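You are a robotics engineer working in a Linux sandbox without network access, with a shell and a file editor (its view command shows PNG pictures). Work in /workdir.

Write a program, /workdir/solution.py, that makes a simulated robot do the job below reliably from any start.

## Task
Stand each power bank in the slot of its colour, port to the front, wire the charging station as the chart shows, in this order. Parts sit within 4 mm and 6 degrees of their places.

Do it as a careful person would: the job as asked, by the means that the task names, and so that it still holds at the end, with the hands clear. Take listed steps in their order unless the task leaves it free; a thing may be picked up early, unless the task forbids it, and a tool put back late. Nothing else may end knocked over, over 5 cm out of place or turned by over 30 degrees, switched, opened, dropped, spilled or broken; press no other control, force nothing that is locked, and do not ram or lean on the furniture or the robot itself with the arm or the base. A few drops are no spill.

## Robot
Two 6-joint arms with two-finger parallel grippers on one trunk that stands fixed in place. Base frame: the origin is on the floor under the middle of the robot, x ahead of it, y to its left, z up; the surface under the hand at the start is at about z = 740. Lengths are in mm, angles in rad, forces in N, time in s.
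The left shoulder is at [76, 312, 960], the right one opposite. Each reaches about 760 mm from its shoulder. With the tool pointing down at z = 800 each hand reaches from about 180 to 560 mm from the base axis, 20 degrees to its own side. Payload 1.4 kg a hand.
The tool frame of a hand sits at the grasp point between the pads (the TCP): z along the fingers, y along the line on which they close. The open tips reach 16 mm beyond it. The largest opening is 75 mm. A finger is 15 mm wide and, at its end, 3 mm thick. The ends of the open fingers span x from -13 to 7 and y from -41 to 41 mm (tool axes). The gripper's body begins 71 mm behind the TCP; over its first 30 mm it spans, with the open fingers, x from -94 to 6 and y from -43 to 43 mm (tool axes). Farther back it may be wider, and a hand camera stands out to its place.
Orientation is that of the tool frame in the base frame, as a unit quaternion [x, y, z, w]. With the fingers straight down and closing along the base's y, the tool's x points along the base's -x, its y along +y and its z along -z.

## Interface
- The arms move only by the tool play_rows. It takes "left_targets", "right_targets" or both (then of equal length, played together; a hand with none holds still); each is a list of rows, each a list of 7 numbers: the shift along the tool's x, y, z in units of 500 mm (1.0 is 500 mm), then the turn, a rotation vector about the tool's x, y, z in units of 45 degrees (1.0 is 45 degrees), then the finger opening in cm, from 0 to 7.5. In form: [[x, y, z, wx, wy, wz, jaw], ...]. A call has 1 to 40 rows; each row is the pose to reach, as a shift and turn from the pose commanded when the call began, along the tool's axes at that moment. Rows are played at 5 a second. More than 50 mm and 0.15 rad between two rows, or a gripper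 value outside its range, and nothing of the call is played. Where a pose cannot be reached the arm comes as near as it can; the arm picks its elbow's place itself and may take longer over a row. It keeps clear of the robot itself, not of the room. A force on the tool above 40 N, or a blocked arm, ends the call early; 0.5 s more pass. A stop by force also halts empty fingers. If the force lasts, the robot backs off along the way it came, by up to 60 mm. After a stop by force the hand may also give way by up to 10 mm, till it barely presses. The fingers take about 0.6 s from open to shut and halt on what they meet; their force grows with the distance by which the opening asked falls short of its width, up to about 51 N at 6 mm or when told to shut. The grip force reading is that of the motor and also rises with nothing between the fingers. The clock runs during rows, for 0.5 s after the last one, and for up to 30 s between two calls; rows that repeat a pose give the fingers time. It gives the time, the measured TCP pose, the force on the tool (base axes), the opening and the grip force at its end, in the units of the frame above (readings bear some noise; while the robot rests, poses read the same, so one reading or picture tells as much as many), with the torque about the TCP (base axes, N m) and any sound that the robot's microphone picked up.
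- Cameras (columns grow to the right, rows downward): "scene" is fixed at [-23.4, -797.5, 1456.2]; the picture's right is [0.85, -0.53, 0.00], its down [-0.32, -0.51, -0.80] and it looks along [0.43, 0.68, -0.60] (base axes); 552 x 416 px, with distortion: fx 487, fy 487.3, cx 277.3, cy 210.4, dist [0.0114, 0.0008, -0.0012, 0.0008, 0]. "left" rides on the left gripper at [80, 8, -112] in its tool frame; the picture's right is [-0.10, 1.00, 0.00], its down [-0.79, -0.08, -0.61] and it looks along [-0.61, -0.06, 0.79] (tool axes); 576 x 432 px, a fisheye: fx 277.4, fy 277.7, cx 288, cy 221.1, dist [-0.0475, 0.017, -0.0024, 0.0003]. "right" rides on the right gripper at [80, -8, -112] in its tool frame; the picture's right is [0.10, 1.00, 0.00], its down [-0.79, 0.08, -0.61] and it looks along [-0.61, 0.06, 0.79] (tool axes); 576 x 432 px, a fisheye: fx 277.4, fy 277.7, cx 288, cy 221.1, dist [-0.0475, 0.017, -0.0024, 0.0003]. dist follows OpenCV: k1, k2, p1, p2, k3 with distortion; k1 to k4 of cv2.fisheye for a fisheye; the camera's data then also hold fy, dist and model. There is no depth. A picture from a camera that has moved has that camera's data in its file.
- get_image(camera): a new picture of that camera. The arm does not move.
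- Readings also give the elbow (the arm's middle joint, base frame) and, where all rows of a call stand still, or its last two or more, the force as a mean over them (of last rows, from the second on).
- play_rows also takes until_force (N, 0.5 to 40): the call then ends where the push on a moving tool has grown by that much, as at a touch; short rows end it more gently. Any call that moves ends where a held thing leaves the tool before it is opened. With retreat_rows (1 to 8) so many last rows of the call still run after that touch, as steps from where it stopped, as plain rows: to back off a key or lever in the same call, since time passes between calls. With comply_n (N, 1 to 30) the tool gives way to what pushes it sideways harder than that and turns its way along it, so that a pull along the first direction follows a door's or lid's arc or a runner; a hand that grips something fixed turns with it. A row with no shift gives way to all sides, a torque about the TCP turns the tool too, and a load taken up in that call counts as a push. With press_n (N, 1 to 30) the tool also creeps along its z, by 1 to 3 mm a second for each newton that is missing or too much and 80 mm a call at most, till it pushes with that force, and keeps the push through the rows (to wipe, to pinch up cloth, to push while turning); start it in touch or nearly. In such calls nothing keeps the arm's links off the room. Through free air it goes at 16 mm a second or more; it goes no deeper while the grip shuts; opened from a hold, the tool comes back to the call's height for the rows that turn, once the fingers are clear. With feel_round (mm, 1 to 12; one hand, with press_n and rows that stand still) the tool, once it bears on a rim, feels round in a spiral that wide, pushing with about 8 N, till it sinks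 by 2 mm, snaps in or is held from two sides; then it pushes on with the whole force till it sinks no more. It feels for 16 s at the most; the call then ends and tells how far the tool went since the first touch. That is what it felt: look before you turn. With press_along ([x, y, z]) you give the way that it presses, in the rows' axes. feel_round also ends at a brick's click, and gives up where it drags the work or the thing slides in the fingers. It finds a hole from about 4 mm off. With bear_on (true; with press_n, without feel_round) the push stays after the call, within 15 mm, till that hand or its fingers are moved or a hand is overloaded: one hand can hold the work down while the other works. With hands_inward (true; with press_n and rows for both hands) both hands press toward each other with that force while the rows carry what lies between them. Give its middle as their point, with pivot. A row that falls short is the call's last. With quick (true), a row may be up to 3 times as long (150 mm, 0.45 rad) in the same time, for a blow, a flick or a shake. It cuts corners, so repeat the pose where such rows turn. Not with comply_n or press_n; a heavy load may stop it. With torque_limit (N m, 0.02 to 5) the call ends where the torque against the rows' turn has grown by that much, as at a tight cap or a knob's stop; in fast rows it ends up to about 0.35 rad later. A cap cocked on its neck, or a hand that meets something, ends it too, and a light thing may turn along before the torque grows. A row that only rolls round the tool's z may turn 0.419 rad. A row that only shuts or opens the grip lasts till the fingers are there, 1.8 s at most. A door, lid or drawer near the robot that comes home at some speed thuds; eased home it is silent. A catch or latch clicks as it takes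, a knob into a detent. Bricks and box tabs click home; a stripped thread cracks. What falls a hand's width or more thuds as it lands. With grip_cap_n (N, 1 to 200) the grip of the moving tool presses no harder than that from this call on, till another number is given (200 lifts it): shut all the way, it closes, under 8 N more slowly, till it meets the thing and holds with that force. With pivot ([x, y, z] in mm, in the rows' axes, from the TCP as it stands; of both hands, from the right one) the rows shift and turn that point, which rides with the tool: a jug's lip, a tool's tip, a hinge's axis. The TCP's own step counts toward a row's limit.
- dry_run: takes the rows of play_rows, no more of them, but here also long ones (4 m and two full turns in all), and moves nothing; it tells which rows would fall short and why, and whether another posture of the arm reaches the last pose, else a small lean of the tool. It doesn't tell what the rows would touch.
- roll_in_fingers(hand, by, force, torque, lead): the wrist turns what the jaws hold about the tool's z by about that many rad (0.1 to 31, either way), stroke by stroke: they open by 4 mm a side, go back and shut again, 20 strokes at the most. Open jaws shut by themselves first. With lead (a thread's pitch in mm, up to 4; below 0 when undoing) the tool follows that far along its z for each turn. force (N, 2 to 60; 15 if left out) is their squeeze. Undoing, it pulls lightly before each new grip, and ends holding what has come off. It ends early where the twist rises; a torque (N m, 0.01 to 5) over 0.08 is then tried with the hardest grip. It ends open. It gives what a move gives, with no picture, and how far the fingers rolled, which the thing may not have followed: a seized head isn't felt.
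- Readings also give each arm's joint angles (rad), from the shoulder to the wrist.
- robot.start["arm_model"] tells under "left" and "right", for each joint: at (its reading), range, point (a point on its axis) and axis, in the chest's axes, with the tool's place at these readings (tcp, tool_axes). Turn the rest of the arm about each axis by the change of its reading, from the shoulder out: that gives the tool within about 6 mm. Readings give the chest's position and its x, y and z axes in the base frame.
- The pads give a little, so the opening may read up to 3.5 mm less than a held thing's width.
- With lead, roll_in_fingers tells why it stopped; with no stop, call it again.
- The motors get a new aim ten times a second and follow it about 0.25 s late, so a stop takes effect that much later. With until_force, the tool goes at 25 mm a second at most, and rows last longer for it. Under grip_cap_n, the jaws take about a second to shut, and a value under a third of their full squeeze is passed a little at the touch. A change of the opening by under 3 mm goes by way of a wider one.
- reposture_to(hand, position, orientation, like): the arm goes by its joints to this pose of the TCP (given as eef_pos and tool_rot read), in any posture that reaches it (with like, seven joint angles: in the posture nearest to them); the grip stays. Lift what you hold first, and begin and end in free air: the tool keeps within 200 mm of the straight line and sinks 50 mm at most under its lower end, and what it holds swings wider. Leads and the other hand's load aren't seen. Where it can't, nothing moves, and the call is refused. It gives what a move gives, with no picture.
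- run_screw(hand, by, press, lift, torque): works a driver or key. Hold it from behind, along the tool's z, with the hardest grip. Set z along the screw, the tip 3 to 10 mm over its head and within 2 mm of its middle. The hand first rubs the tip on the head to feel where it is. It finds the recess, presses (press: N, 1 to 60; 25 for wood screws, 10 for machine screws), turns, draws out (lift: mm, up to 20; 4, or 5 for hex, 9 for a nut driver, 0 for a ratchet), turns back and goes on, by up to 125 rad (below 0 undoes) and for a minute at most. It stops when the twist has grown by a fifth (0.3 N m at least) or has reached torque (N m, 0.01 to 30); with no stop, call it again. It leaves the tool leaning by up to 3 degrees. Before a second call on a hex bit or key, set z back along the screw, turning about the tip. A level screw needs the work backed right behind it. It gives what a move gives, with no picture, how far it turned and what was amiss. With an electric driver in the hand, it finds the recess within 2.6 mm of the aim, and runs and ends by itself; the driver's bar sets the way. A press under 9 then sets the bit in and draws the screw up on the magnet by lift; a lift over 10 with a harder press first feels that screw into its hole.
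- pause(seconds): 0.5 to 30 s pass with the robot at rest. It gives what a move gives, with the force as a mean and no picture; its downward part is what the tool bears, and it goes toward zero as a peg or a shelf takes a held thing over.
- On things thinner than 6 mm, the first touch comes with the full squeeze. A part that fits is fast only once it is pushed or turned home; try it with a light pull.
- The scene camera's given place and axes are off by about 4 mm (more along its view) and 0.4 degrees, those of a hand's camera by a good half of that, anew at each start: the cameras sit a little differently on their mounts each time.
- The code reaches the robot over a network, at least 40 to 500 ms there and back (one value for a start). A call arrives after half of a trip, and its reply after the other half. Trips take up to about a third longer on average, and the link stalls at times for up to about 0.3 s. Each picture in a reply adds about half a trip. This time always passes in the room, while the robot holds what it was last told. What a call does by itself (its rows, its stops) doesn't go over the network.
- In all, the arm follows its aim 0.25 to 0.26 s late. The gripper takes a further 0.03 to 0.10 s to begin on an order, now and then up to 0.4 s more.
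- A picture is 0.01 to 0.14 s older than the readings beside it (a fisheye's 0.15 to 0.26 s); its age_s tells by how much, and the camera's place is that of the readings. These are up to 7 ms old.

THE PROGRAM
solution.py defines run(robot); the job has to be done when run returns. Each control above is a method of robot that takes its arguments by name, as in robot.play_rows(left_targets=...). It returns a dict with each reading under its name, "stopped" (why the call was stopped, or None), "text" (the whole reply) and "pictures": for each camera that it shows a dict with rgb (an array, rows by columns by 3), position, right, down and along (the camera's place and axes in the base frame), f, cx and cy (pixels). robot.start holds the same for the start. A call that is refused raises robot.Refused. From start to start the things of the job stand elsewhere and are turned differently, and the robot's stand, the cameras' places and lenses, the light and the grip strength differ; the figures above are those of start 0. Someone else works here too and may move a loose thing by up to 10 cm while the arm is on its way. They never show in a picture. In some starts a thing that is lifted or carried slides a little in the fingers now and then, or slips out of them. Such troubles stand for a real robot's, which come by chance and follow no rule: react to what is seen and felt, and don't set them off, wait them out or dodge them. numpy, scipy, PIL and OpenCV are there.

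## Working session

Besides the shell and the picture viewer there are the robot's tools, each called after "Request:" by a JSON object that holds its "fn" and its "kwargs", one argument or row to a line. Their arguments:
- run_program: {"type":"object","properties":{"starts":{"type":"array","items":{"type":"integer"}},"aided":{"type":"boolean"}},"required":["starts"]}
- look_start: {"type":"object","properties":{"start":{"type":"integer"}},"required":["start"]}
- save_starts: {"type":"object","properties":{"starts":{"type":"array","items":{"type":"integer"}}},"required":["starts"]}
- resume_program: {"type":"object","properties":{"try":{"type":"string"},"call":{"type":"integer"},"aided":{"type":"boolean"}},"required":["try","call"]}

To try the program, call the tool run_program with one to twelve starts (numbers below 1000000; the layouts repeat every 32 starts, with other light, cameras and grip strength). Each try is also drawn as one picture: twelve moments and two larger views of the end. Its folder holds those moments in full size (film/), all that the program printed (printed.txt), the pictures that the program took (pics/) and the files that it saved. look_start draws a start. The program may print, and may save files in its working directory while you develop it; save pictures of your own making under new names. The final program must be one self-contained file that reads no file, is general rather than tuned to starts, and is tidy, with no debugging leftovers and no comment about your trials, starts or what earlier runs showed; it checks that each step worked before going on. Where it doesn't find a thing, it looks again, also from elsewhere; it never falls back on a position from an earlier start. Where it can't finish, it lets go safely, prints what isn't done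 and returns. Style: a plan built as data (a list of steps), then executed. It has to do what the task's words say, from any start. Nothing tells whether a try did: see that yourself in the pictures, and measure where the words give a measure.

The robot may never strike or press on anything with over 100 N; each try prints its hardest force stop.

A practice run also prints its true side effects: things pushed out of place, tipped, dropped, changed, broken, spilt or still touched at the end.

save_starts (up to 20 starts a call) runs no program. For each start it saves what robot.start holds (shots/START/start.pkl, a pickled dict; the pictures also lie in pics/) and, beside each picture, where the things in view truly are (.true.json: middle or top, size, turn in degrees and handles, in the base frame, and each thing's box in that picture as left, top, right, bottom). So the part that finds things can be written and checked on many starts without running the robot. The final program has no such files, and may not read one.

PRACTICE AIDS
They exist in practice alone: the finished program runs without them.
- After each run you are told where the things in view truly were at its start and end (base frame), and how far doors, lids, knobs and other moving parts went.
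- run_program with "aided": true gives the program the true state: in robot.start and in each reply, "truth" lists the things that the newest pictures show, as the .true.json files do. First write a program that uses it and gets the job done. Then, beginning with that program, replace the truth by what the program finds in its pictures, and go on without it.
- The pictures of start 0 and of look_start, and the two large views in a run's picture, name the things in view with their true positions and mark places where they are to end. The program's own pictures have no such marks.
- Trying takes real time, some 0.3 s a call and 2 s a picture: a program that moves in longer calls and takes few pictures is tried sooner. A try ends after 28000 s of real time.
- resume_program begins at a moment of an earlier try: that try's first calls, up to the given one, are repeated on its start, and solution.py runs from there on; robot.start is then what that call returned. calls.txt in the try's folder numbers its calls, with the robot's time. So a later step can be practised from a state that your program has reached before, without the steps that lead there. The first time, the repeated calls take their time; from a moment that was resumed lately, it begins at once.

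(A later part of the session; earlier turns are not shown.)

```bash
cd /workdir; cat src/00_head.py src/10_geom.py src/20_picture.py src/30_shape.py src/40_things.py
```

```text
"""Stand three power banks in their slots, then wire the charging station."""
import copy
from dataclasses import dataclass, field

import cv2
import numpy as np
from scipy import ndimage
from scipy.spatial.transform import Rotation


# ---------------------------------------------------------------- geometry

DEG = np.pi / 180
TABLE = 740.0
UP = np.array([0.0, 0.0, 1.0])
FINGERS_DOWN = np.diag([-1.0, 1.0, -1.0])


def rx(a):
    c, s = np.cos(a), np.sin(a)
    return np.array([[1, 0, 0], [0, c, -s], [0, s, c]])


def ry(a):
    c, s = np.cos(a), np.sin(a)
    return np.array([[c, 0, s], [0, 1, 0], [-s, 0, c]])


def rz(a):
    c, s = np.cos(a), np.sin(a)
    return np.array([[c, -s, 0], [s, c, 0], [0, 0, 1]])


def pose(place=(0, 0, 0), axes=None):
    """A 4 x 4 rigid transform."""
    T = np.eye(4)
    T[:3, 3] = place
    if axes is not None:
        T[:3, :3] = axes
    return T


def inv(T):
    return pose(-T[:3, :3].T @ T[:3, 3], T[:3, :3].T)


def apply(T, points):
    return np.asarray(points, float) @ T[:3, :3].T + T[:3, 3]


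def nudge(step):
    """The transform for a step of six numbers: a shift and a rotation vector."""
    return pose(step[:3], cv2.Rodrigues(np.array(step[3:], float))[0])


def offset(A, B):
    """The step, in A's axes, that takes A to B."""
    D = inv(A) @ B
    return np.r_[D[:3, 3], Rotation.from_matrix(D[:3, :3]).as_rotvec()]


def adjoint(T):
    """Carries small steps from the frame T to the frame that T is given in."""
    A = np.zeros((6, 6))
    A[:3, :3] = A[3:, 3:] = T[:3, :3]
    A[:3, 3:] = np.cross(T[:3, 3], T[:3, :3].T).T
    return A


def spread(shift, degrees):
    """A covariance from standard deviations in mm and in degrees."""
    return np.diag(np.r_[np.broadcast_to(shift, 3), np.broadcast_to(degrees, 3) * DEG] ** 2.0)


def heading(T):
    return np.arctan2(T[1, 0], T[0, 0])


def wrap(angle):
    return (angle + np.pi) % (2 * np.pi) - np.pi


def unit(v):
    return v / (np.linalg.norm(v, axis=-1, keepdims=True) + 1e-12)


def grid(*axes):
    """All combinations of the given values, one to a row."""
    return np.stack(np.meshgrid(*axes, indexing="ij"), -1).reshape(-1, len(axes)).astype(float)


def tool_axes(yaw, lean):
    """Fingers down, then leant forward by `lean`, then turned about the vertical."""
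    return rz(yaw) @ ry(-lean) @ FINGERS_DOWN


# ---------------------------------------------------------------- pictures

INKS = ["red", "green", "blue", "yellow", "dark", "pale", "metal"]
LEAST_STEP = np.array([0.06, 0.04, 0.05, 0.07, 0.07, 0.03, 0.06])   # of an edge, for each ink


def ink_maps(rgb):
    """How strongly each pixel shows each ink; the last axis follows INKS."""
    r, g, b = rgb[..., 0], rgb[..., 1], rgb[..., 2]
    total = r + g + b + 30
    shade = 0.3 * np.log(total)
    return np.stack([(r - np.maximum(g, b)) / total, (g - np.maximum(r, b)) / total,
                     (b - np.maximum(r, g)) / total, (np.minimum(r, g) - b) / total,
                     -shade, (b - r) / total, shade + 2 * (b - r) / total], -1)


class Picture:
    """One picture with its lens. Points are given in the camera's own frame."""

    def __init__(self, shot):
        self.rgb = np.asarray(shot["rgb"], np.float32)
        self.size = np.array(self.rgb.shape[1::-1])
        self.focal = np.array([shot["f"], shot.get("fy", shot["f"])])
        self.middle = np.array([shot["cx"], shot["cy"]])
        self.k = np.array(shot.get("dist", np.zeros(5)), float)
        self.fisheye = shot.get("model") == "fisheye"
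        axes = Rotation.from_matrix(np.c_[shot["right"], shot["down"], shot["along"]])
        self.camera = pose(shot["position"], axes.as_matrix())
        self.inks = ink_maps(cv2.GaussianBlur(self.rgb, (0, 0), 0.6))
        self.clear = np.ones(self.rgb.shape[:2], np.uint8)
        if self.fisheye:
            v, u = np.indices(self.clear.shape)
            self.clear[np.hypot(u - self.middle[0], v - self.middle[1]) > 1.03 * self.focal[0]] = 0

    def project(self, points):
        x, y, z = np.moveaxis(np.asarray(points, float), -1, 0)
        if self.fisheye:
            r = np.hypot(x, y) + 1e-9
            t = np.minimum(np.arctan2(r, z), 1.9)
            gain = t * np.polyval(np.r_[self.k[3::-1], 1], t * t) / r
            return np.stack([x * gain, y * gain], -1) * self.focal + self.middle
        x, y = np.clip(np.array([x, y]) / np.maximum(z, 1e-3), -1.5, 1.5)
        k1, k2, p1, p2, k3 = self.k
        r2 = x * x + y * y
        gain = 1 + r2 * (k1 + r2 * (k2 + r2 * k3))
        return np.stack([x * gain + 2 * p1 * x * y + p2 * (r2 + 2 * x * x),
                         y * gain + 2 * p2 * x * y + p1 * (r2 + 2 * y * y)], -1) * self.focal + self.middle

    def rays(self, pixels):
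        u = (np.reshape(pixels, (-1, 2)) - self.middle) / self.focal
        if not self.fisheye:
            u = cv2.undistortPoints(u[:, None], np.eye(3), self.k)[:, 0]
            return unit(np.c_[u, np.ones(len(u))])
        t = d = np.hypot(*u.T) + 1e-9
        for _ in range(8):
            t = d / np.polyval(np.r_[self.k[3::-1], 1], t * t)
        return np.c_[u * (np.sin(t) / d)[:, None], np.cos(t)]

    def cover(self, points, margin=3):
        """Marks the outline of these points as hidden."""
        hull = cv2.convexHull(np.round(self.project(points)).astype(np.int32))
        cv2.fillConvexPoly(self.clear, hull, 0)
        if margin:
            cv2.polylines(self.clear, [hull], True, 0, 2 * margin)

    def without(self, hidden):
        """The same picture with more of it hidden."""
        other = copy.copy(self)
        other.clear = self.clear * ~hidden
        return other

    def nearest(self, layer, pixels):
        u = np.clip(np.round(pixels).astype(int), 0, self.size - 1)
        return layer[u[..., 1], u[..., 0]]

    def shows(self, pixels):
        inside = ((pixels > 1) & (pixels < self.size - 2)).all(-1)
        return inside & (self.nearest(self.clear, pixels) > 0)

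    def colours(self, pixels):
        return cv2.remap(self.rgb, pixels.astype(np.float32), None, cv2.INTER_LINEAR,
                         borderMode=cv2.BORDER_REPLICATE)


# ---------------------------------------------------------------- shapes and their fit to a picture

class Shape:
    """A rigid thing made of boxes and flat marks, with sample points along its edges.

    A sample holds: a point, the edge's direction, the two normals that meet there, the
    rounding (below zero on the rim of a mark), its ink, its weight and its box's number.
    """

    def __init__(self, pitch):
        self.pitch = pitch
        self.boxes = np.zeros((0, 2, 3))
        self.box_inks = np.zeros(0, int)
        self.samples = np.zeros((0, 16))

    def _edge(self, a, b, first, second, rounding, ink, weight, box, pitch=None):
        count = max(1, int(round(np.linalg.norm(b - a) / (pitch or self.pitch))))
        points = a + np.outer((np.arange(count) + 0.5) / count, b - a)
        rest = np.r_[unit(b - a), first, second, rounding, INKS.index(ink), weight, box]
        self.samples = np.r_[self.samples, np.c_[points, np.tile(rest, (count, 1))]]

    def box(self, xs, ys, zs, ink, rounding=0.0, weight=1.0, pitch=None):
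        ends = np.sort(np.array([xs, ys, zs], float), 1).T
        middle, half = ends.mean(0), (ends[1] - ends[0]) / 2 - rounding
        E = np.eye(3)
        for i in range(3) if weight else ():
            for s, t in grid([-1, 1], [-1, 1]):
                first, second = s * E[i - 1], t * E[i - 2]
                centre = middle + (first + second) * half
                self._edge(centre - E[i] * half, centre + E[i] * half, first, second,
                           rounding, ink, weight, len(self.boxes), pitch)
        self.boxes = np.r_[self.boxes, [ends]]
        self.box_inks = np.r_[self.box_inks, INKS.index(ink)]
        return self

    def mark(self, centre, width, height, ink, disc=False, weight=1.0, pitch=None):
        """A flat mark on the face of the latest box that looks along -x."""
        if disc:
            turn = np.arange(9) * np.pi / 4
            rim = 1.08 * np.c_[np.cos(turn), np.sin(turn)]
        else:
            rim = np.array([[1, 1], [-1, 1], [-1, -1], [1, -1], [1, 1]])
        rim = centre + np.c_[np.zeros(len(rim)), rim * [width / 2, height / 2]]
        for a, b in zip(rim, rim[1:]):
            outward = unit(np.cross(b - a, [1, 0, 0]))
            trim = 0 if disc else 0.7 * unit(b - a)
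            self._edge(a + trim, b - trim, [-1, 0, 0], outward, -1, ink, weight, len(self.boxes) - 1, pitch)
        return self

    def rim(self, corners, normal, outward, ink):
        """A line of edges in the plane with this normal, with the ink ending toward `outward`."""
        corners = np.array(corners, float)
        for a, b in zip(corners, corners[1:]):
            across = unit(np.cross(b - a, normal))
            self._edge(a, b, unit(EYE - a), across * np.sign(across @ outward), -1, ink, 1, 0,
                       min(self.pitch, np.linalg.norm(b - a) / 3))
        return self

    def hits(self, eye, points):
        """Where the rays through the points enter each box (1 is the point itself)."""
        step = points - eye
        t = (self.boxes - eye) / np.where(np.abs(step) < 1e-9, 1e-9, step)[:, None, None]
        near, far = t.min(2).max(-1), t.max(2).min(-1)
        return np.where((near < far) & (near > 0), near, np.inf)

    def outline(self, eye):
        """The samples seen from `eye`: their numbers, points and outward directions."""
        S = self.samples
        core, along, first, second, rounding = S[:, :3], S[:, 3:6], S[:, 6:9], S[:, 9:12], S[:, 12]
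        view = unit(eye - core)
        a, b = (view * first).sum(1), (view * second).sum(1)
        flat = rounding < 0
        ids = np.flatnonzero(np.where(flat, a > 0.3, a * b < 0))
        out = unit(np.cross(along[ids], view[ids]))
        out *= np.sign((out * (first + second)[ids]).sum(1))[:, None]
        out[flat[ids]] = second[ids][flat[ids]]
        points = core[ids] + out * np.maximum(rounding[ids], 0)[:, None]
        t = self.hits(eye, points + out)
        t[np.arange(len(ids)), S[ids, 15].astype(int)] = np.inf
        nearest = t.min(1)
        alike = np.isfinite(nearest) & (self.box_inks[t.argmin(1)] == S[ids, 13]) & ~flat[ids]
        keep = (nearest > 0.995) & ~alike
        return ids[keep], points[keep], out[keep]


@dataclass
class Fit:
    """Where a shape lies in a camera's frame, and how well its edges were found."""
    pose: np.ndarray
    information: np.ndarray = field(default_factory=lambda: np.zeros((6, 6)))
    found: float = 0.0
    share: float = 0.0


def edge_points(picture, shape, seen):
    """The shape's visible samples with their pixels and outward normals in the picture."""
    ids, points, out = shape.outline(inv(seen)[:3, 3])
    pixels = picture.project(apply(seen, points))
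    along = unit(picture.project(apply(seen, points + 0.2 * shape.samples[ids, 3:6])) - pixels)
    normals = along[:, ::-1] * [1, -1]
    outward = picture.project(apply(seen, points + 0.2 * out)) - pixels
    normals *= np.sign((normals * outward).sum(1))[:, None]
    keep = picture.shows(pixels - 2 * normals) & picture.shows(pixels + 2 * normals)
    return ids[keep], points[keep], pixels[keep], normals[keep]


def find_edges(picture, inks, pixels, normals, reach):
    """How far along each normal its ink ends, and how clearly (0 to 1)."""
    steps = np.arange(-reach - 2, reach + 2.1, 0.5)
    track = pixels[:, None] + normals[:, None] * steps[:, None]
    rgb = picture.colours(track)
    rows = np.arange(len(pixels))
    ink = ink_maps(rgb)[rows, :, inks]
    drop = (ink[:, :-8] + ink[:, 2:-6] - ink[:, 6:-2] - ink[:, 8:]) / 2 / LEAST_STEP[inks, None]
    drop *= picture.shows(track)[:, 4:-4]
    best = (drop * np.exp(-0.5 * (steps[4:-4] / reach) ** 2)).argmax(1)
    window = rgb[rows[:, None], best[:, None] + np.arange(9)]
    change = window[:, 0] - window[:, -1]
    part = ((window - window[:, -1:]) * change[:, None]).sum(2) / ((change ** 2).sum(1)[:, None] + 1)
    shift = steps[best] + 0.5 * (np.clip(part, 0, 1).sum(1) - 0.5)
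    return shift, np.clip(drop[rows, best] - 0.6, 0, 1)


def fit_shape(picture, shape, seen, covariance, reaches=(6, 4, 2, 2), expected=None):
    """Moves the shape from `seen` till its edges lie on those of the picture.

    `covariance`, in the shape's own axes, tells how far it may stray from `expected`.
    """
    expected = seen if expected is None else expected
    prior = np.linalg.inv(covariance)
    fit = Fit(seen)
    for reach in reaches:
        ids, points, pixels, normals = edge_points(picture, shape, seen)
        if len(ids) < 6:
            return Fit(seen)
        shift, clarity = find_edges(picture, shape.samples[ids, 13].astype(int), pixels, normals, reach)
        goal = (pixels * normals).sum(1) + shift
        weight = clarity * shape.samples[ids, 14]
        local = apply(seen, points)
        across = (picture.project(local) * normals).sum(1)
        slope = np.stack([(picture.project(local + 0.01 * e) * normals).sum(1) - across
                          for e in seen[:3, :3].T], 1) / 0.01
        J = np.c_[slope, np.cross(points, slope)]
        for scale in (0.6 * reach, 0.4 * reach, 0.3 * reach):
            miss = goal - (picture.project(apply(seen, points)) * normals).sum(1)
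            W = weight / (1 + (miss / scale) ** 2) ** 2 / max(1.0, 0.5 * reach) ** 2
            information = J.T @ (J * W[:, None])
            pull = J.T @ (W * miss) + prior @ offset(seen, expected)
            seen = seen @ nudge(np.linalg.solve(information + prior, pull))
        good = (clarity > 0.3) / (1 + (miss / 0.9) ** 4)
        fit = Fit(seen, information, good.sum(), np.average(good, weights=shape.samples[ids, 14]))
    return fit


def best_swing(picture, shape, seen, reach, rolls=(0,)):
    """Turns the camera, by up to `reach` pixels and by each roll, to where the edges match best."""
    layers = cv2.GaussianBlur(picture.inks, (0, 0), 1.2) / LEAST_STEP
    ids, points, pixels, normals = edge_points(picture, shape, seen)
    if len(ids) < 6:
        return seen
    pick = np.linspace(0, len(ids) - 1, min(len(ids), 300)).astype(int)
    inks, normals = shape.samples[ids[pick], 13].astype(int), normals[pick]
    weight, local = shape.samples[ids[pick], 14], apply(seen, points[pick])
    steps = np.arange(-reach, reach + 1, 2.5) / picture.focal[0]
    turns = Rotation.from_rotvec(grid(steps, steps, np.array(rolls) * DEG)).as_matrix()
    moved = picture.project(local @ turns.transpose(0, 2, 1))
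    sides = [np.clip(np.round(moved + s * normals).astype(int), 0, picture.size - 1) for s in (-2, 2)]
    inner, outer = (layers[u[..., 1], u[..., 0], inks] for u in sides)
    score = (np.clip(inner - outer, -0.5, 1.5) * picture.shows(moved)) @ weight
    return pose(axes=turns[score.argmax()]) @ seen


# ---------------------------------------------------------------- the things of the job

PORT_HEIGHT = 32.0
HUB_PORTS = {"hub 1": ("red", 76), "hub 2": ("green", 38), "hub 3": ("blue", 0),
             "hub DOCK": ("yellow", -38), "hub IN": ("dark", -76)}
OTHER_PORTS = {"dock": -165, "supply": -262}
SLOTS = {"red": 248, "green": 200, "blue": 152}
SLOT_FLOOR = 6.2
BANK = np.array([100.0, 22.0, 56.0])
BANK_PORT = np.array([-50.0, 0.0, -2.0])
PLUGS = {"large": ((26, 16, 9), (8, 12, 4.5)),          # housing and tip: length, width, height
         "small": ((26, 13, 9), (6, 8.3, 2.6)),
         "round": ((26, 11, 11), (9, 5.5, 5.5))}
CABLE = 300.0


def station_shape():
    """The origin is on the table under the hub's middle port; x points into the hub."""
    shape = Shape(6).box((0, 85), (-100, 100), (0, 65), "pale", 5, 0.3)
    for ink, y in HUB_PORTS.values():
        mouth = (6.8, 6.8) if ink == "dark" else (14, 6.2)
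        shape.mark((0, y, 51.5), 30, 13.3, ink, pitch=3)
        shape.mark((0, y, PORT_HEIGHT), *mouth, "dark", ink == "dark", pitch=2)
    y = OTHER_PORTS["dock"]
    shape.box((0, 85), (y - 45, y + 45), (0, 65), "pale", 5, 0.3)
    shape.mark((0, y, 51.5), 30, 13.2, "yellow", pitch=3)
    shape.mark((0, y, PORT_HEIGHT), 10.3, 4.2, "dark", pitch=2)
    shape.box((25, 62), (y - 38, y + 38), (65, 82), "pale", weight=0)
    y = OTHER_PORTS["supply"]
    shape.box((0, 105), (y - 30, y + 30), (0, 65), "dark", 5, 0.5, 5)
    shape.box((-11.2, 106), (125.5, 274.5), (0, SLOT_FLOOR), "dark", 0, 0.3)
    shape.box((101.3, 106), (125.5, 274.5), (0, 34), "dark", weight=0)
    for ink, y in SLOTS.items():
        for side in (-1, 1):
            shape.box((-0.8, 101.3), (y + side * 12.6, y + side * 15.9), (SLOT_FLOOR, 28.8), ink, 0, 0.4)
        shape.box((-7, -0.8), (y - 15.9, y + 15.9), (SLOT_FLOOR, 15), ink, 0, 0.7, 3)
    return shape


def bank_shape(ink, port=False):
    """The origin is the bank's middle; the port looks along -x."""
    shape = Shape(4).box(*np.outer(BANK, [-0.5, 0.5]), ink, 3)
    return shape.mark(BANK_PORT, 10.3, 4.2, "dark", pitch=1.5) if port else shape


def plug_shape(kind, ink):
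    """The origin is the housing's middle; the tip points along x."""
    housing, tip = PLUGS[kind]
    half = housing[0] / 2
    shape = Shape(2).box(*np.outer(housing, [-0.5, 0.5]), ink, 2)
    shape.box((half - 1.5, half + tip[0]), *np.outer(tip[1:], [-0.5, 0.5]), "pale",
              2.6 if kind == "round" else 0.4, 0.3)
    shape.box((-half - 10, -half + 3), (-3, 3), (-3, 3), ink, 2.7, 0.4)
    return shape.box((-half - 25, -half - 8), (-2, 2), (-2, 2), ink, weight=0)


STATION = station_shape()
CHART = np.array([[(205 + 0.35 * z, -275, z), (330, 145, z + 60)] for z in range(0, 240, 60)])


@dataclass(eq=False)
class Thing:
    """A bank or a plug, and where it was last seen."""
    kind: str
    ink: str
    pose: np.ndarray = None
    placed: bool = False

    def __post_init__(self):
        self.is_bank = self.kind == "bank"
        self.size = BANK if self.is_bank else np.array(PLUGS[self.kind][0], float)
        self.shape = bank_shape(self.ink) if self.is_bank else plug_shape(self.kind, self.ink)

    def __str__(self):
        colour = "black" if self.ink == "dark" else self.ink
        return f"{colour} bank" if self.is_bank else f"{colour} {self.kind} plug"


# ---------------------------------------------------------------- the hand's own shape

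FINGER = np.array([(16, -5.3, 2.7), (1.9, -17.9, 5.2), (-11, -26.2, 7.5), (-36, -42, 17.9),
                   (-50, -51, 25), (-64, -60, 28)])      # sections: z, front edge's x, thickness
FINGER_BACK = 6.0
FINGERTIP = np.array([0.0, 0.0, 16.0])
EYE = np.array([80.0, 0.0, -112.0])
WIDE_OPEN = 75.0


def finger_shape(opening):
    """The outline that the two fingers show to the hand's camera."""
    shape = Shape(3).box((0, 1), (0, 1), (-201, -200), "dark", weight=0)
    for side in (-1, 1):
        y = side * (opening + 1) / 2
        corner = [(FINGER_BACK, y, FINGER[0, 0])]
        inner = corner + [(x, y, z) for z, x, _ in FINGER[:3]]
        outer = corner + [(FINGER_BACK, y + side * thick, z) for z, _, thick in FINGER[:4]]
        shape.rim(inner, (0, -side, 0), (-1, 0, 1), "dark").rim(outer, (1, 0, 0), (0, side, 1), "dark")
    return shape


def hand_parts(opening):
    """The corners of convex pieces that together make up what the camera sees of the hand."""
    parts = [grid([FINGER_BACK, -94], np.linspace(-66, 66, 7), [-64, -90]),
             grid([-10, -80], [-36, 0, 36], [-90, -170])]
    for side in (-1, 1):
        for sections in zip(FINGER, FINGER[1:]):
            parts.append(np.array([(x, side * ((opening + 1) / 2 + t), z) for z, front, thick in sections
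                                   for x in (FINGER_BACK, front) for t in (0, thick)]))
    return parts


def hand_balls(opening):
    """Balls (x, y, z, radius) that fill the hand, for keeping it clear of things."""
    balls = [np.c_[grid(np.linspace(-86, -2, 5), np.linspace(-58, 58, 6), [-72, -95]), np.full(60, 9)],
             [(-44, 0, z, 38) for z in (-120, -160, -200, -240)],
             [(x, 0, EYE[2] - 8, 14) for x in (10, 35, 58)], [(*(EYE + [4, 0, -6]), 27)]]
    for z in (16, 11, 6, 0, -8, -16, -26, -38, -50, -62):
        front, thick = (np.interp(-z, -FINGER[:, 0], FINGER[:, i]) for i in (1, 2))
        xs = np.linspace(front, FINGER_BACK, 3 + int(-front / 15))
        ys = np.outer([-1, 1], (opening + 1) / 2 + np.array([0, thick])).ravel()
        balls.append(grid(xs, ys, [z], [0]))
    return np.concatenate(balls)
```

```bash
cd /workdir; cat src/50_arm.py src/60_sight.py
```

```text
# ---------------------------------------------------------------- the arms

SHOULDERS = {"left": np.array([60.0, 300, 960]), "right": np.array([60.0, -300, 960])}
UPPER_ARM, FOREARM, WRIST, HAND = 264.0, np.array([245.0, 0, 60]), 74.0, np.array([44, 0, 166.3])
FOREARM_LENGTH, FOREARM_BEND = np.linalg.norm(FOREARM), np.arctan2(FOREARM[2], FOREARM[0])
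LOWEST = np.array([-100, -70, 24, -83, -83, -113]) * DEG
HIGHEST = np.array([100, 100, 165, 83, 83, 113]) * DEG
STIFFNESS = np.array([80, 80, 80, 10, 10, 10]) * 1000.0             # N mm a radian
FRICTION = np.array([0.45, 1.25, 1.2, 1.3, 1.15, 0.82]) * DEG       # how far a joint trails its aim
FLEX = np.array([0.3, 0.07, 0.04, 0.04, 0.12, 0.08])                # a link trails its motor by this part
SAG = np.array([0, 0.06, 0.17, 0, 0, 0]) * DEG / 1000               # a link sags this much for a N mm
LEVERS = np.array([450, 450, 380, 260, 180, 50])                    # from each joint to the fingertips


def chain(hand, q):
    """For six joint angles: a point on each axis, the axes, and the tool's pose."""
    turn = rz(q[0])
    shoulder = SHOULDERS[hand] + 20 * turn[:, 0]
    elbow = shoulder + turn @ ry(q[1]) @ (UPPER_ARM * UP)
    wrist = elbow + turn @ ry(q[1] + q[2] - np.pi / 2) @ FOREARM
    pitched = turn @ ry(q[1] + q[2] + q[3] - np.pi)
    swung = pitched @ rx(q[4])
    swivel = wrist - WRIST * pitched[:, 2]
    axes = swung @ rz(q[5]) @ FINGERS_DOWN
    return (np.array([SHOULDERS[hand], shoulder, elbow, wrist, swivel, swivel]),
            np.array([UP, turn[:, 1], turn[:, 1], turn[:, 1], pitched[:, 0], swung[:, 2]]),
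            pose(swivel + axes @ HAND, axes))


def bend(out, up):
    """Shoulder and elbow angles that put the wrist so far out and up, or None."""
    cosine = (out ** 2 + up ** 2 - UPPER_ARM ** 2 - FOREARM_LENGTH ** 2) / (2 * UPPER_ARM * FOREARM_LENGTH)
    if abs(cosine) > 1:
        return None
    elbow = np.arccos(cosine)
    inner = np.arctan2(FOREARM_LENGTH * np.sin(elbow), UPPER_ARM + FOREARM_LENGTH * cosine)
    return np.arctan2(out, up) - inner, elbow + FOREARM_BEND


def joints_of(hand, T):
    """The six joint angles for a pose of the tool, or None."""
    swivel = T[:3, 3] - T[:3, :3] @ HAND - SHOULDERS[hand]
    turn = np.arctan2(swivel[1], swivel[0])
    M = rz(-turn) @ T[:3, :3] @ FINGERS_DOWN
    pitch = np.arctan2(M[0, 2], M[2, 2])
    angles = bend(np.hypot(*swivel[:2]) - 20 + WRIST * np.sin(pitch), swivel[2] + WRIST * np.cos(pitch))
    if angles is None:
        return None
    return np.array([turn, *angles, pitch + np.pi - sum(angles),
                     np.arcsin(np.clip(-M[1, 2], -1, 1)), np.arctan2(M[1, 0], M[1, 1])])


def twists(hand, q):
    """How the tool moves for a small turn of each joint: one step in the base frame to a column."""
    points, axes, _ = chain(hand, q)
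    return np.c_[np.cross(points, axes), axes].T


def sag(hand, q):
    """How far the links bend under their weight."""
    points, axes, tool = chain(hand, q)
    weights = np.array([14, 10, 4.4, 9.8])
    middles = np.r_[(points[1:4] + points[2:5]) / 2, [apply(tool, [-40, 0, -110])]]
    torques = np.zeros(6)
    for j in (1, 2):
        torques[j] = weights[j - 1:] @ np.cross(UP, middles[j - 1:] - points[j]) @ axes[j]
    return SAG * torques


class Trouble(Exception):
    """A step went wrong; it may be tried again."""


class Bearings:
    """A Kalman filter for where the station stands and how far each arm's readings are off.

    Its state: the station's x, y, z and heading; then, for each arm, six joint offsets and a step
    from the reckoned tool frame to the real one.
    """
    FIRST = {"left": 4, "right": 16}

    def __init__(self):
        arm = np.r_[np.full(6, 2.0 * DEG), np.full(3, 1.0), np.full(3, 0.6 * DEG)]
        self.state = np.r_[np.zeros(2), TABLE, np.zeros(25)]
        self.covariance = np.diag(np.r_[30, 30, 1.0, 5 * DEG, arm, arm] ** 2)

    @property
    def station(self):
        return pose(self.state[:3], rz(self.state[3]))

    def joint_offsets(self, hand):
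        return self.state[self.FIRST[hand]:][:6]

    def hand_offset(self, hand):
        return nudge(self.state[self.FIRST[hand]:][6:12])

    def loosen(self, hand, travel):
        """The offsets change a little as the joints travel."""
        joints = self.FIRST[hand] + np.arange(6)
        self.covariance[joints, joints] += (0.04 * DEG) ** 2 + (0.15 * DEG) ** 2 * min(travel, 1.5)

    def slope(self, arm):
        """How the station, as this arm's camera sees it, moves with the state."""
        H, first = np.zeros((6, len(self.state))), self.FIRST[arm.hand]
        back = adjoint(inv(self.station))
        H[:3, :3], H[5, 3] = self.station[:3, :3].T, 1
        H[:, first:first + 6] = -back @ twists(arm.hand, arm.bent(arm.joints))
        H[:, first + 6:first + 12] = -back @ adjoint(arm.tool)
        return H

    def doubt(self, arm):
        H = self.slope(arm)
        return H @ self.covariance @ H.T

    def correct(self, arm, fit):
        """Takes in a fit of the station to a picture of this arm's camera."""
        noise = np.linalg.inv(0.5 * fit.information + np.linalg.inv(spread(40, 10))) + spread(0.1, 0.03)
        before = self.state.copy()
        for _ in range(3):
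            H = self.slope(arm)
            miss = offset(inv(arm.camera) @ self.station, fit.pose) + H @ (self.state - before)
            gain = self.covariance @ H.T @ np.linalg.inv(H @ self.covariance @ H.T + noise)
            self.state = before + gain @ miss
        self.covariance = self.covariance - gain @ H @ self.covariance
        self.covariance = (self.covariance + self.covariance.T) / 2


class Arm:
    """Drives one arm by its joints, with their friction and their offsets made up for."""

    def __init__(self, robot, hand, bearings):
        self.robot, self.hand, self.bearings = robot, hand, bearings
        self.reply = robot.start
        self.aim = self.motors
        self.jaw = min(self.opening, WIDE_OPEN)
        self.trail = np.array([-FRICTION, FRICTION])    # aim less angle, going down and going up
        self.mount = None                               # the camera in the tool's frame
        self.held = None                                # the thing in the fingers
        self.hold = None                                # and its pose in the tool's frame

    # ---- what the readings tell

    @property
    def read_pose(self):
        axes = Rotation.from_quat(self.reply[self.hand + "_tool_rot"]).as_matrix()
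        return pose(self.reply[self.hand + "_eef_pos"], axes)

    @property
    def opening(self):
        return self.reply[self.hand + "_opening"]

    @property
    def motors(self):
        """The joint readings, refined by that of the tool's place, which has more digits."""
        read, side = self.reply[self.hand + "_joint angles"], 1 if self.hand == "right" else -1
        q = np.array([side * read[0], read[1], read[3], read[4], side * (np.pi / 2 - read[5]), -side * read[6]])
        points, axes, tool = chain(self.hand, q)
        J = np.cross(axes, tool[:3, 3] - points).T
        miss = self.reply[self.hand + "_eef_pos"] - tool[:3, 3]
        return q + J.T @ np.linalg.solve(J @ J.T + 100.0 ** 2 * np.eye(3), miss)

    @property
    def joints(self):
        motors = self.motors
        return motors - FLEX * (self.aim - motors)

    def bent(self, q):
        return q + self.bearings.joint_offsets(self.hand) + sag(self.hand, q)

    def tool_at(self, q):
        return chain(self.hand, self.bent(q))[2] @ self.bearings.hand_offset(self.hand)

    @property
    def tool(self):
        return self.tool_at(self.joints)

    @property
    def camera(self):
        return self.tool @ self.mount

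    def joints_for(self, T, spare=0.0):
        """The joint angles that bring the real tool to T, or None if it is out of reach."""
        q = joints_of(self.hand, T @ inv(self.bearings.hand_offset(self.hand)))
        if q is None:
            return None
        q = q - self.bearings.joint_offsets(self.hand)
        if (q < LOWEST + spare).any() or (q > HIGHEST - spare).any():
            return None
        return q - sag(self.hand, q)

    # ---- motion

    def take_aim(self, q):
        """Sets the commanded pose afresh, to that of these joint angles."""
        T, side = chain(self.hand, q)[2], 1 if self.hand == "right" else -1
        like = [side * q[0], q[1], 0, q[2], q[3], np.pi / 2 - side * q[4], -side * q[5]]
        self.reply = self.robot.reposture_to(
            hand=self.hand, position=T[:3, 3].tolist(), like=[float(a) for a in like],
            orientation=Rotation.from_matrix(T[:3, :3]).as_quat().tolist())
        self.aim = np.array(q)

    def play(self, aims, rest=0, jaw=None):
        """Commands these joint angles, one set to a row, and then rests for so many rows."""
        self.jaw = self.jaw if jaw is None else min(jaw, WIDE_OPEN)
        steps, before = [], self.aim
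        for aim in aims:
            step = offset(chain(self.hand, before)[2], chain(self.hand, aim)[2])
            count = int(max(np.linalg.norm(step[:3]) / 42, np.linalg.norm(step[3:]) / 0.13)) + 1
            steps.extend(np.linspace(before, aim, count + 1)[1:])
            before = aim
        steps += [before] * rest
        start = self.joints
        for first in range(0, len(steps), 40):
            origin, batch = chain(self.hand, self.aim)[2], steps[first:first + 40]
            rows = [(offset(origin, chain(self.hand, q)[2]) / np.repeat([500, np.pi / 4], 3)).tolist()
                    + [float(self.jaw) / 10] for q in batch]
            self.reply = self.robot.play_rows(**{self.hand + "_targets": rows})
            self.aim = batch[-1]
            if self.reply["stopped"]:
                reason = self.reply["stopped"]
                self.take_aim(self.motors)
                raise Trouble(f"the {self.hand} arm was stopped: {reason}")
        self.bearings.loosen(self.hand, np.abs(self.joints - start).max())

    def follow(self, path, rest=2, jaw=None, free=True):
        """Takes the joints through these angles. In free air it learns how far they trail."""
        before, lead, aims = self.joints, self.aim - self.joints, []
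        start, run = before, np.zeros(6)
        for q in path:
            step = q - before
            going = np.abs(step) * LEVERS > 0.1
            run = np.where(going & (step * run < 0), step, run + step * going)
            lead = np.where(going, np.where(step > 0, self.trail[1], self.trail[0]), lead)
            aims.append(q + lead)
            before = q
        self.play(aims, rest, jaw)
        if free and rest:
            self.learn(run, (np.abs(run) > 1.5 * DEG) & (np.abs(self.joints - start) > 0.3 * DEG))

    def learn(self, direction, slid):
        for j in np.flatnonzero(slid):
            row, trail = int(direction[j] > 0), self.aim[j] - self.joints[j]
            if abs(trail - self.trail[row, j]) < 0.8 * DEG:
                self.trail[row, j] += 0.6 * (trail - self.trail[row, j])

    def line(self, goal, step, start=None):
        """Joint angles along the straight way to a pose, or None if a part of it is out of reach."""
        start = self.tool if start is None else start
        whole = offset(start, goal)
        count = int(max(np.linalg.norm(whole[:3]), 250 * np.linalg.norm(whole[3:])) / step) + 1
        path = [self.joints_for(start @ nudge(whole * (i + 1) / count)) for i in range(count)]
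        return None if any(q is None for q in path) else path

    def slide(self, goal, step=10.0, **options):
        path = self.line(goal, step)
        if path is None:
            raise Trouble(f"out of the {self.hand} arm's reach")
        self.follow(path, **options)

    def miss(self, goal):
        """How far the fingertips are from where they would be at `goal`."""
        return apply(goal, FINGERTIP) - apply(self.tool, FINGERTIP)

    def settle(self, goal, tolerance, tries=6):
        """Creeps to a nearby pose in free air."""
        wanted = self.joints_for(goal)
        if wanted is None:
            raise Trouble(f"out of the {self.hand} arm's reach")
        urged = np.zeros(6)
        for _ in range(tries):
            before = self.joints
            gap, lead = wanted - before, self.aim - before
            if np.linalg.norm(self.miss(goal)) < tolerance and np.abs(gap).max() < tolerance * DEG:
                break
            going, way = np.abs(gap) * LEVERS > 0.3 * tolerance, np.sign(gap)
            edge = np.abs(np.where(gap > 0, self.trail[1], self.trail[0]))
            push = np.where(urged == way, lead * way, np.maximum(lead * way, 0.85 * edge))
            self.play([np.where(going, wanted + way * push, self.aim)], rest=2)
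            urged = np.where(going, way, urged)
            self.learn(way, going & ((self.joints - before) * way > 0.1 * DEG))

    def leaning(self, force, point):
        """The change of aim that makes a blocked point of the hand press with this force."""
        points, axes, _ = chain(self.hand, self.bent(self.joints))
        return np.cross(axes, point - points) @ force / STIFFNESS

    def grip(self, jaw, rest=0):
        self.play([self.aim], rest, jaw)


# ---------------------------------------------------------------- finding things in a picture

TABLE_COLOUR = np.array([200.0, 190, 150])
LEAST_INK = {"red": 0.15, "green": 0.08, "blue": 0.1, "yellow": 0.17}
TABLE_TOP = np.array([[215.0, -700], [900, 760]])


def corners(box):
    """Points on the edges of a box."""
    return grid(*np.linspace(box[0], box[1], 3).T)


class View:
    """A picture, where its camera stood, and the colours in it, judged against the table's."""

    def __init__(self, picture, camera):
        self.picture, self.camera = picture, camera
        spots = self.pixels(grid(np.arange(260, 700, 15), np.arange(-560, 600, 15), [TABLE]))
        spots = spots[picture.shows(spots)]
        samples = picture.nearest(picture.rgb, spots) if len(spots) > 20 else TABLE_COLOUR[None]
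        warmth = (samples[:, 0] - samples[:, 2]) / (samples.sum(1) + 30)
        usual = (warmth > np.percentile(warmth, 30)) | (len(samples) == 1)
        table = np.median(samples[usual], 0)
        inks = ink_maps(cv2.GaussianBlur(picture.rgb, (0, 0), 0.7) * (TABLE_COLOUR / np.maximum(table, 10)))
        light = ink_maps(TABLE_COLOUR)[4] - inks[..., 4]
        self.masks = {ink: inks[..., INKS.index(ink)] > least for ink, least in LEAST_INK.items()}
        coloured = np.any(list(self.masks.values()), 0)
        self.masks["dark"] = (light < -0.2) & ~coloured
        self.masks["pale"] = (inks[..., 5] > -0.03) & (light > -0.1) & ~coloured
        self.masks["bare"] = (np.abs(inks[..., 5] + 0.088) < 0.045) & (light > -0.2) & ~coloured

    def pixels(self, points):
        return self.picture.project(apply(inv(self.camera), points))

    def on_level(self, pixels, height):
        """Where the rays through these pixels meet the level so high above the table."""
        rays = self.picture.rays(pixels) @ self.camera[:3, :3].T
        lengths = (TABLE + height - self.camera[2, 3]) / np.minimum(rays[:, 2], -1e-3)
        return self.camera[:3, 3] + rays * lengths[:, None]

    def outline_of(self, T, boxes, margin):
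        """A mask of these boxes, grown by `margin` mm, in the frame T."""
        mask = np.zeros(self.picture.clear.shape, np.uint8)
        for box in boxes:
            points = apply(inv(self.camera) @ T, corners(box + [[-margin], [margin]]))
            points = points[points[:, 2] > 1]
            if len(points) > 2:
                hull = cv2.convexHull(np.round(self.picture.project(points)).astype(np.int32))
                cv2.fillConvexPoly(mask, hull, 1)
        return mask > 0

    def rate(self, layer, probes, weights, places, unknown):
        """For each place (x, y, heading) on the table, the weighted sum of a layer at the probes."""
        cos, sin = np.cos(places[:, 2:]), np.sin(places[:, 2:])
        x, y, z = probes.T
        pixels = self.pixels(np.stack([places[:, :1] + cos * x - sin * y, places[:, 1:2] + sin * x + cos * y,
                                       0 * cos + z + TABLE], -1))
        return np.where(self.picture.shows(pixels), self.picture.nearest(layer, pixels), unknown) @ weights

    def fit(self, shape, T, covariance, reaches=(6, 4, 2, 2)):
        """Fits a shape that lies near the pose T; the fit's pose is in the base frame."""
        fit = fit_shape(self.picture, shape, inv(self.camera) @ T, covariance, reaches)
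        fit.pose = self.camera @ fit.pose
        return fit


def soft(mask, blur):
    return cv2.GaussianBlur(mask.astype(np.float32), (0, 0), blur)


def place_pose(place, height=0.0):
    return pose((place[0], place[1], TABLE + height), rz(place[2]))


def spot_station(view):
    """The likeliest pose of the station, by the colours of its parts."""
    probes = {ink: grid([10, 50, 90], [y - 14, y + 14], [25]) for ink, y in SLOTS.items()}
    layers = {ink: soft(ndimage.binary_dilation(view.masks[ink], iterations=3), 2) for ink in SLOTS}
    probes.update(pale=grid([10, 75], [-200, -130, -90, -30, 30, 90], [65]),
                  dark=grid([10, 50, 95], [-282, -242], [65]),
                  bare=grid([-25], [-260, -165, -60, 0, 60, 150, 250], [0]))
    layers.update({ink: soft(view.masks[ink], 2) for ink in ("pale", "dark", "bare")})
    best = np.array([500.0, 20, 0])
    for steps in (grid(np.arange(-130, 131, 10), np.arange(-260, 261, 10), np.arange(-16, 17, 4) * DEG),
                  grid(np.arange(-10, 11, 2), np.arange(-10, 11, 2), np.arange(-4, 4.1, 1) * DEG)):
        places = best + steps
        scores = sum(view.rate(layers[ink], points, np.ones(len(points)), places, 0.4)
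                     for ink, points in probes.items())
        best = places[scores.argmax()]
    return place_pose(best)


def thick_spots(view, mask, height, least, most, apart):
    """Places above the table where the mask is between `least` and `most` mm in radius."""
    depth = cv2.distanceTransform((mask & (view.picture.clear > 0)).astype(np.uint8), cv2.DIST_L2, 5)
    depth = cv2.GaussianBlur(depth, (0, 0), 1.0)
    rows, columns = np.nonzero((depth == cv2.dilate(depth, np.ones((5, 5), np.uint8))) & (depth > 1.3))
    if not len(rows):
        return []
    points = view.on_level(np.c_[columns, rows], height)
    radii = depth[rows, columns] * np.linalg.norm(points - view.camera[:3, 3], axis=1) / view.picture.focal[0]
    spots = []
    for i in np.argsort(-radii):
        on_table = (points[i, :2] > TABLE_TOP[0]).all() and (points[i, :2] < TABLE_TOP[1]).all()
        if on_table and least < radii[i] < most and all(np.linalg.norm(points[i] - p) > apart for p in spots):
            spots.append(points[i])
    return spots


def spot_bank(view, bank, hidden):
    """The best fit of this bank anywhere in the view, or None."""
    mask = view.masks[bank.ink] & ~hidden
    layer = soft(mask, 1.0) + 0.5 * hidden * (1 - mask)
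    inside = grid(np.linspace(-46, 46, 7), [-8, 8], [4, 28, 52])
    around = grid(np.arange(-15, 16, 5), np.arange(-15, 16, 5), np.arange(0, 180, 7.5) * DEG)
    fits = []
    for spot in thick_spots(view, mask, 30, 9, 45, 30)[:3]:
        best = np.r_[spot[:2], 0]
        for steps in (around * [2.5, 2.5, 1], grid(*[np.arange(-8, 9, 2)] * 2, np.arange(-8, 9, 2) * DEG)):
            scores = view.rate(layer, inside, np.ones(len(inside)), best + steps, 0.5)
            best = (best + steps)[scores > scores.max() - 0.3].mean(0) if len(steps) < 1000 \
                else (best + steps)[scores.argmax()]
        fits.append(view.fit(bank.shape, place_pose(best, BANK[2] / 2), spread((10, 10, 2), (1, 1, 10)),
                             (10, 7, 4, 2, 2)))
    fits = [fit for fit in fits if fit.share > 0.55 and fit.found > 25]
    return max(fits, key=lambda fit: fit.found, default=None)


PLUG_PROBES = np.r_[np.c_[grid([-10, -5, 0, 5, 10], [-3, 0, 3], [5]), np.ones(15)],
                    np.c_[grid([-16, -20, -25, -30], [0], [4]), np.full(4, 2.0)],
                    np.c_[grid([19, 22, 25], [0], [4]), np.full(3, -2.0)],
                    np.c_[grid([-8, 8], [-14, 14], [4]), np.full(4, -1.0)],
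                    np.c_[grid([-22], [-9, 9], [4]), np.full(2, -1.5)]]


def spot_plugs(view, ink, hidden):
    """All plugs of this ink that lie in the view, as (kind, fit), the best first."""
    mask = view.masks[ink] & ~hidden
    layer = soft(mask, 0.8)
    around = grid(np.arange(-8, 9, 2), np.arange(-8, 9, 2), np.arange(0, 360, 8) * DEG)
    kinds = ["round"] if ink == "dark" else ["large", "small"]
    found = []
    for spot in thick_spots(view, mask, 5, 3.6, 13, 14)[:8]:
        places = around + np.r_[spot[:2], 0]
        scores = view.rate(layer, PLUG_PROBES[:, :3], PLUG_PROBES[:, 3], places, 0.3)
        if scores.max() < 13:
            continue
        T = place_pose(places[scores.argmax()], 5)
        rolls = [0] if ink == "dark" else [0, np.pi / 2]
        fits = [(kind, view.fit(plug_shape(kind, ink), T @ pose(axes=rx(roll)),
                                spread((4, 3, 3), (3, 6, 6)), (5, 3, 2, 2)))
                for kind in kinds for roll in rolls]
        kind, fit = max(fits, key=lambda pair: pair[1].share - 0.1 * abs(pair[1].pose[2, 1]))
        if fit.share > 0.55 and fit.found > 15:
            found.append((kind, fit))
    found.sort(key=lambda pair: -pair[1].share)
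    return [(kind, fit) for i, (kind, fit) in enumerate(found)
            if all(np.linalg.norm(fit.pose[:3, 3] - other.pose[:3, 3]) > 10 for _, other in found[:i])]
```

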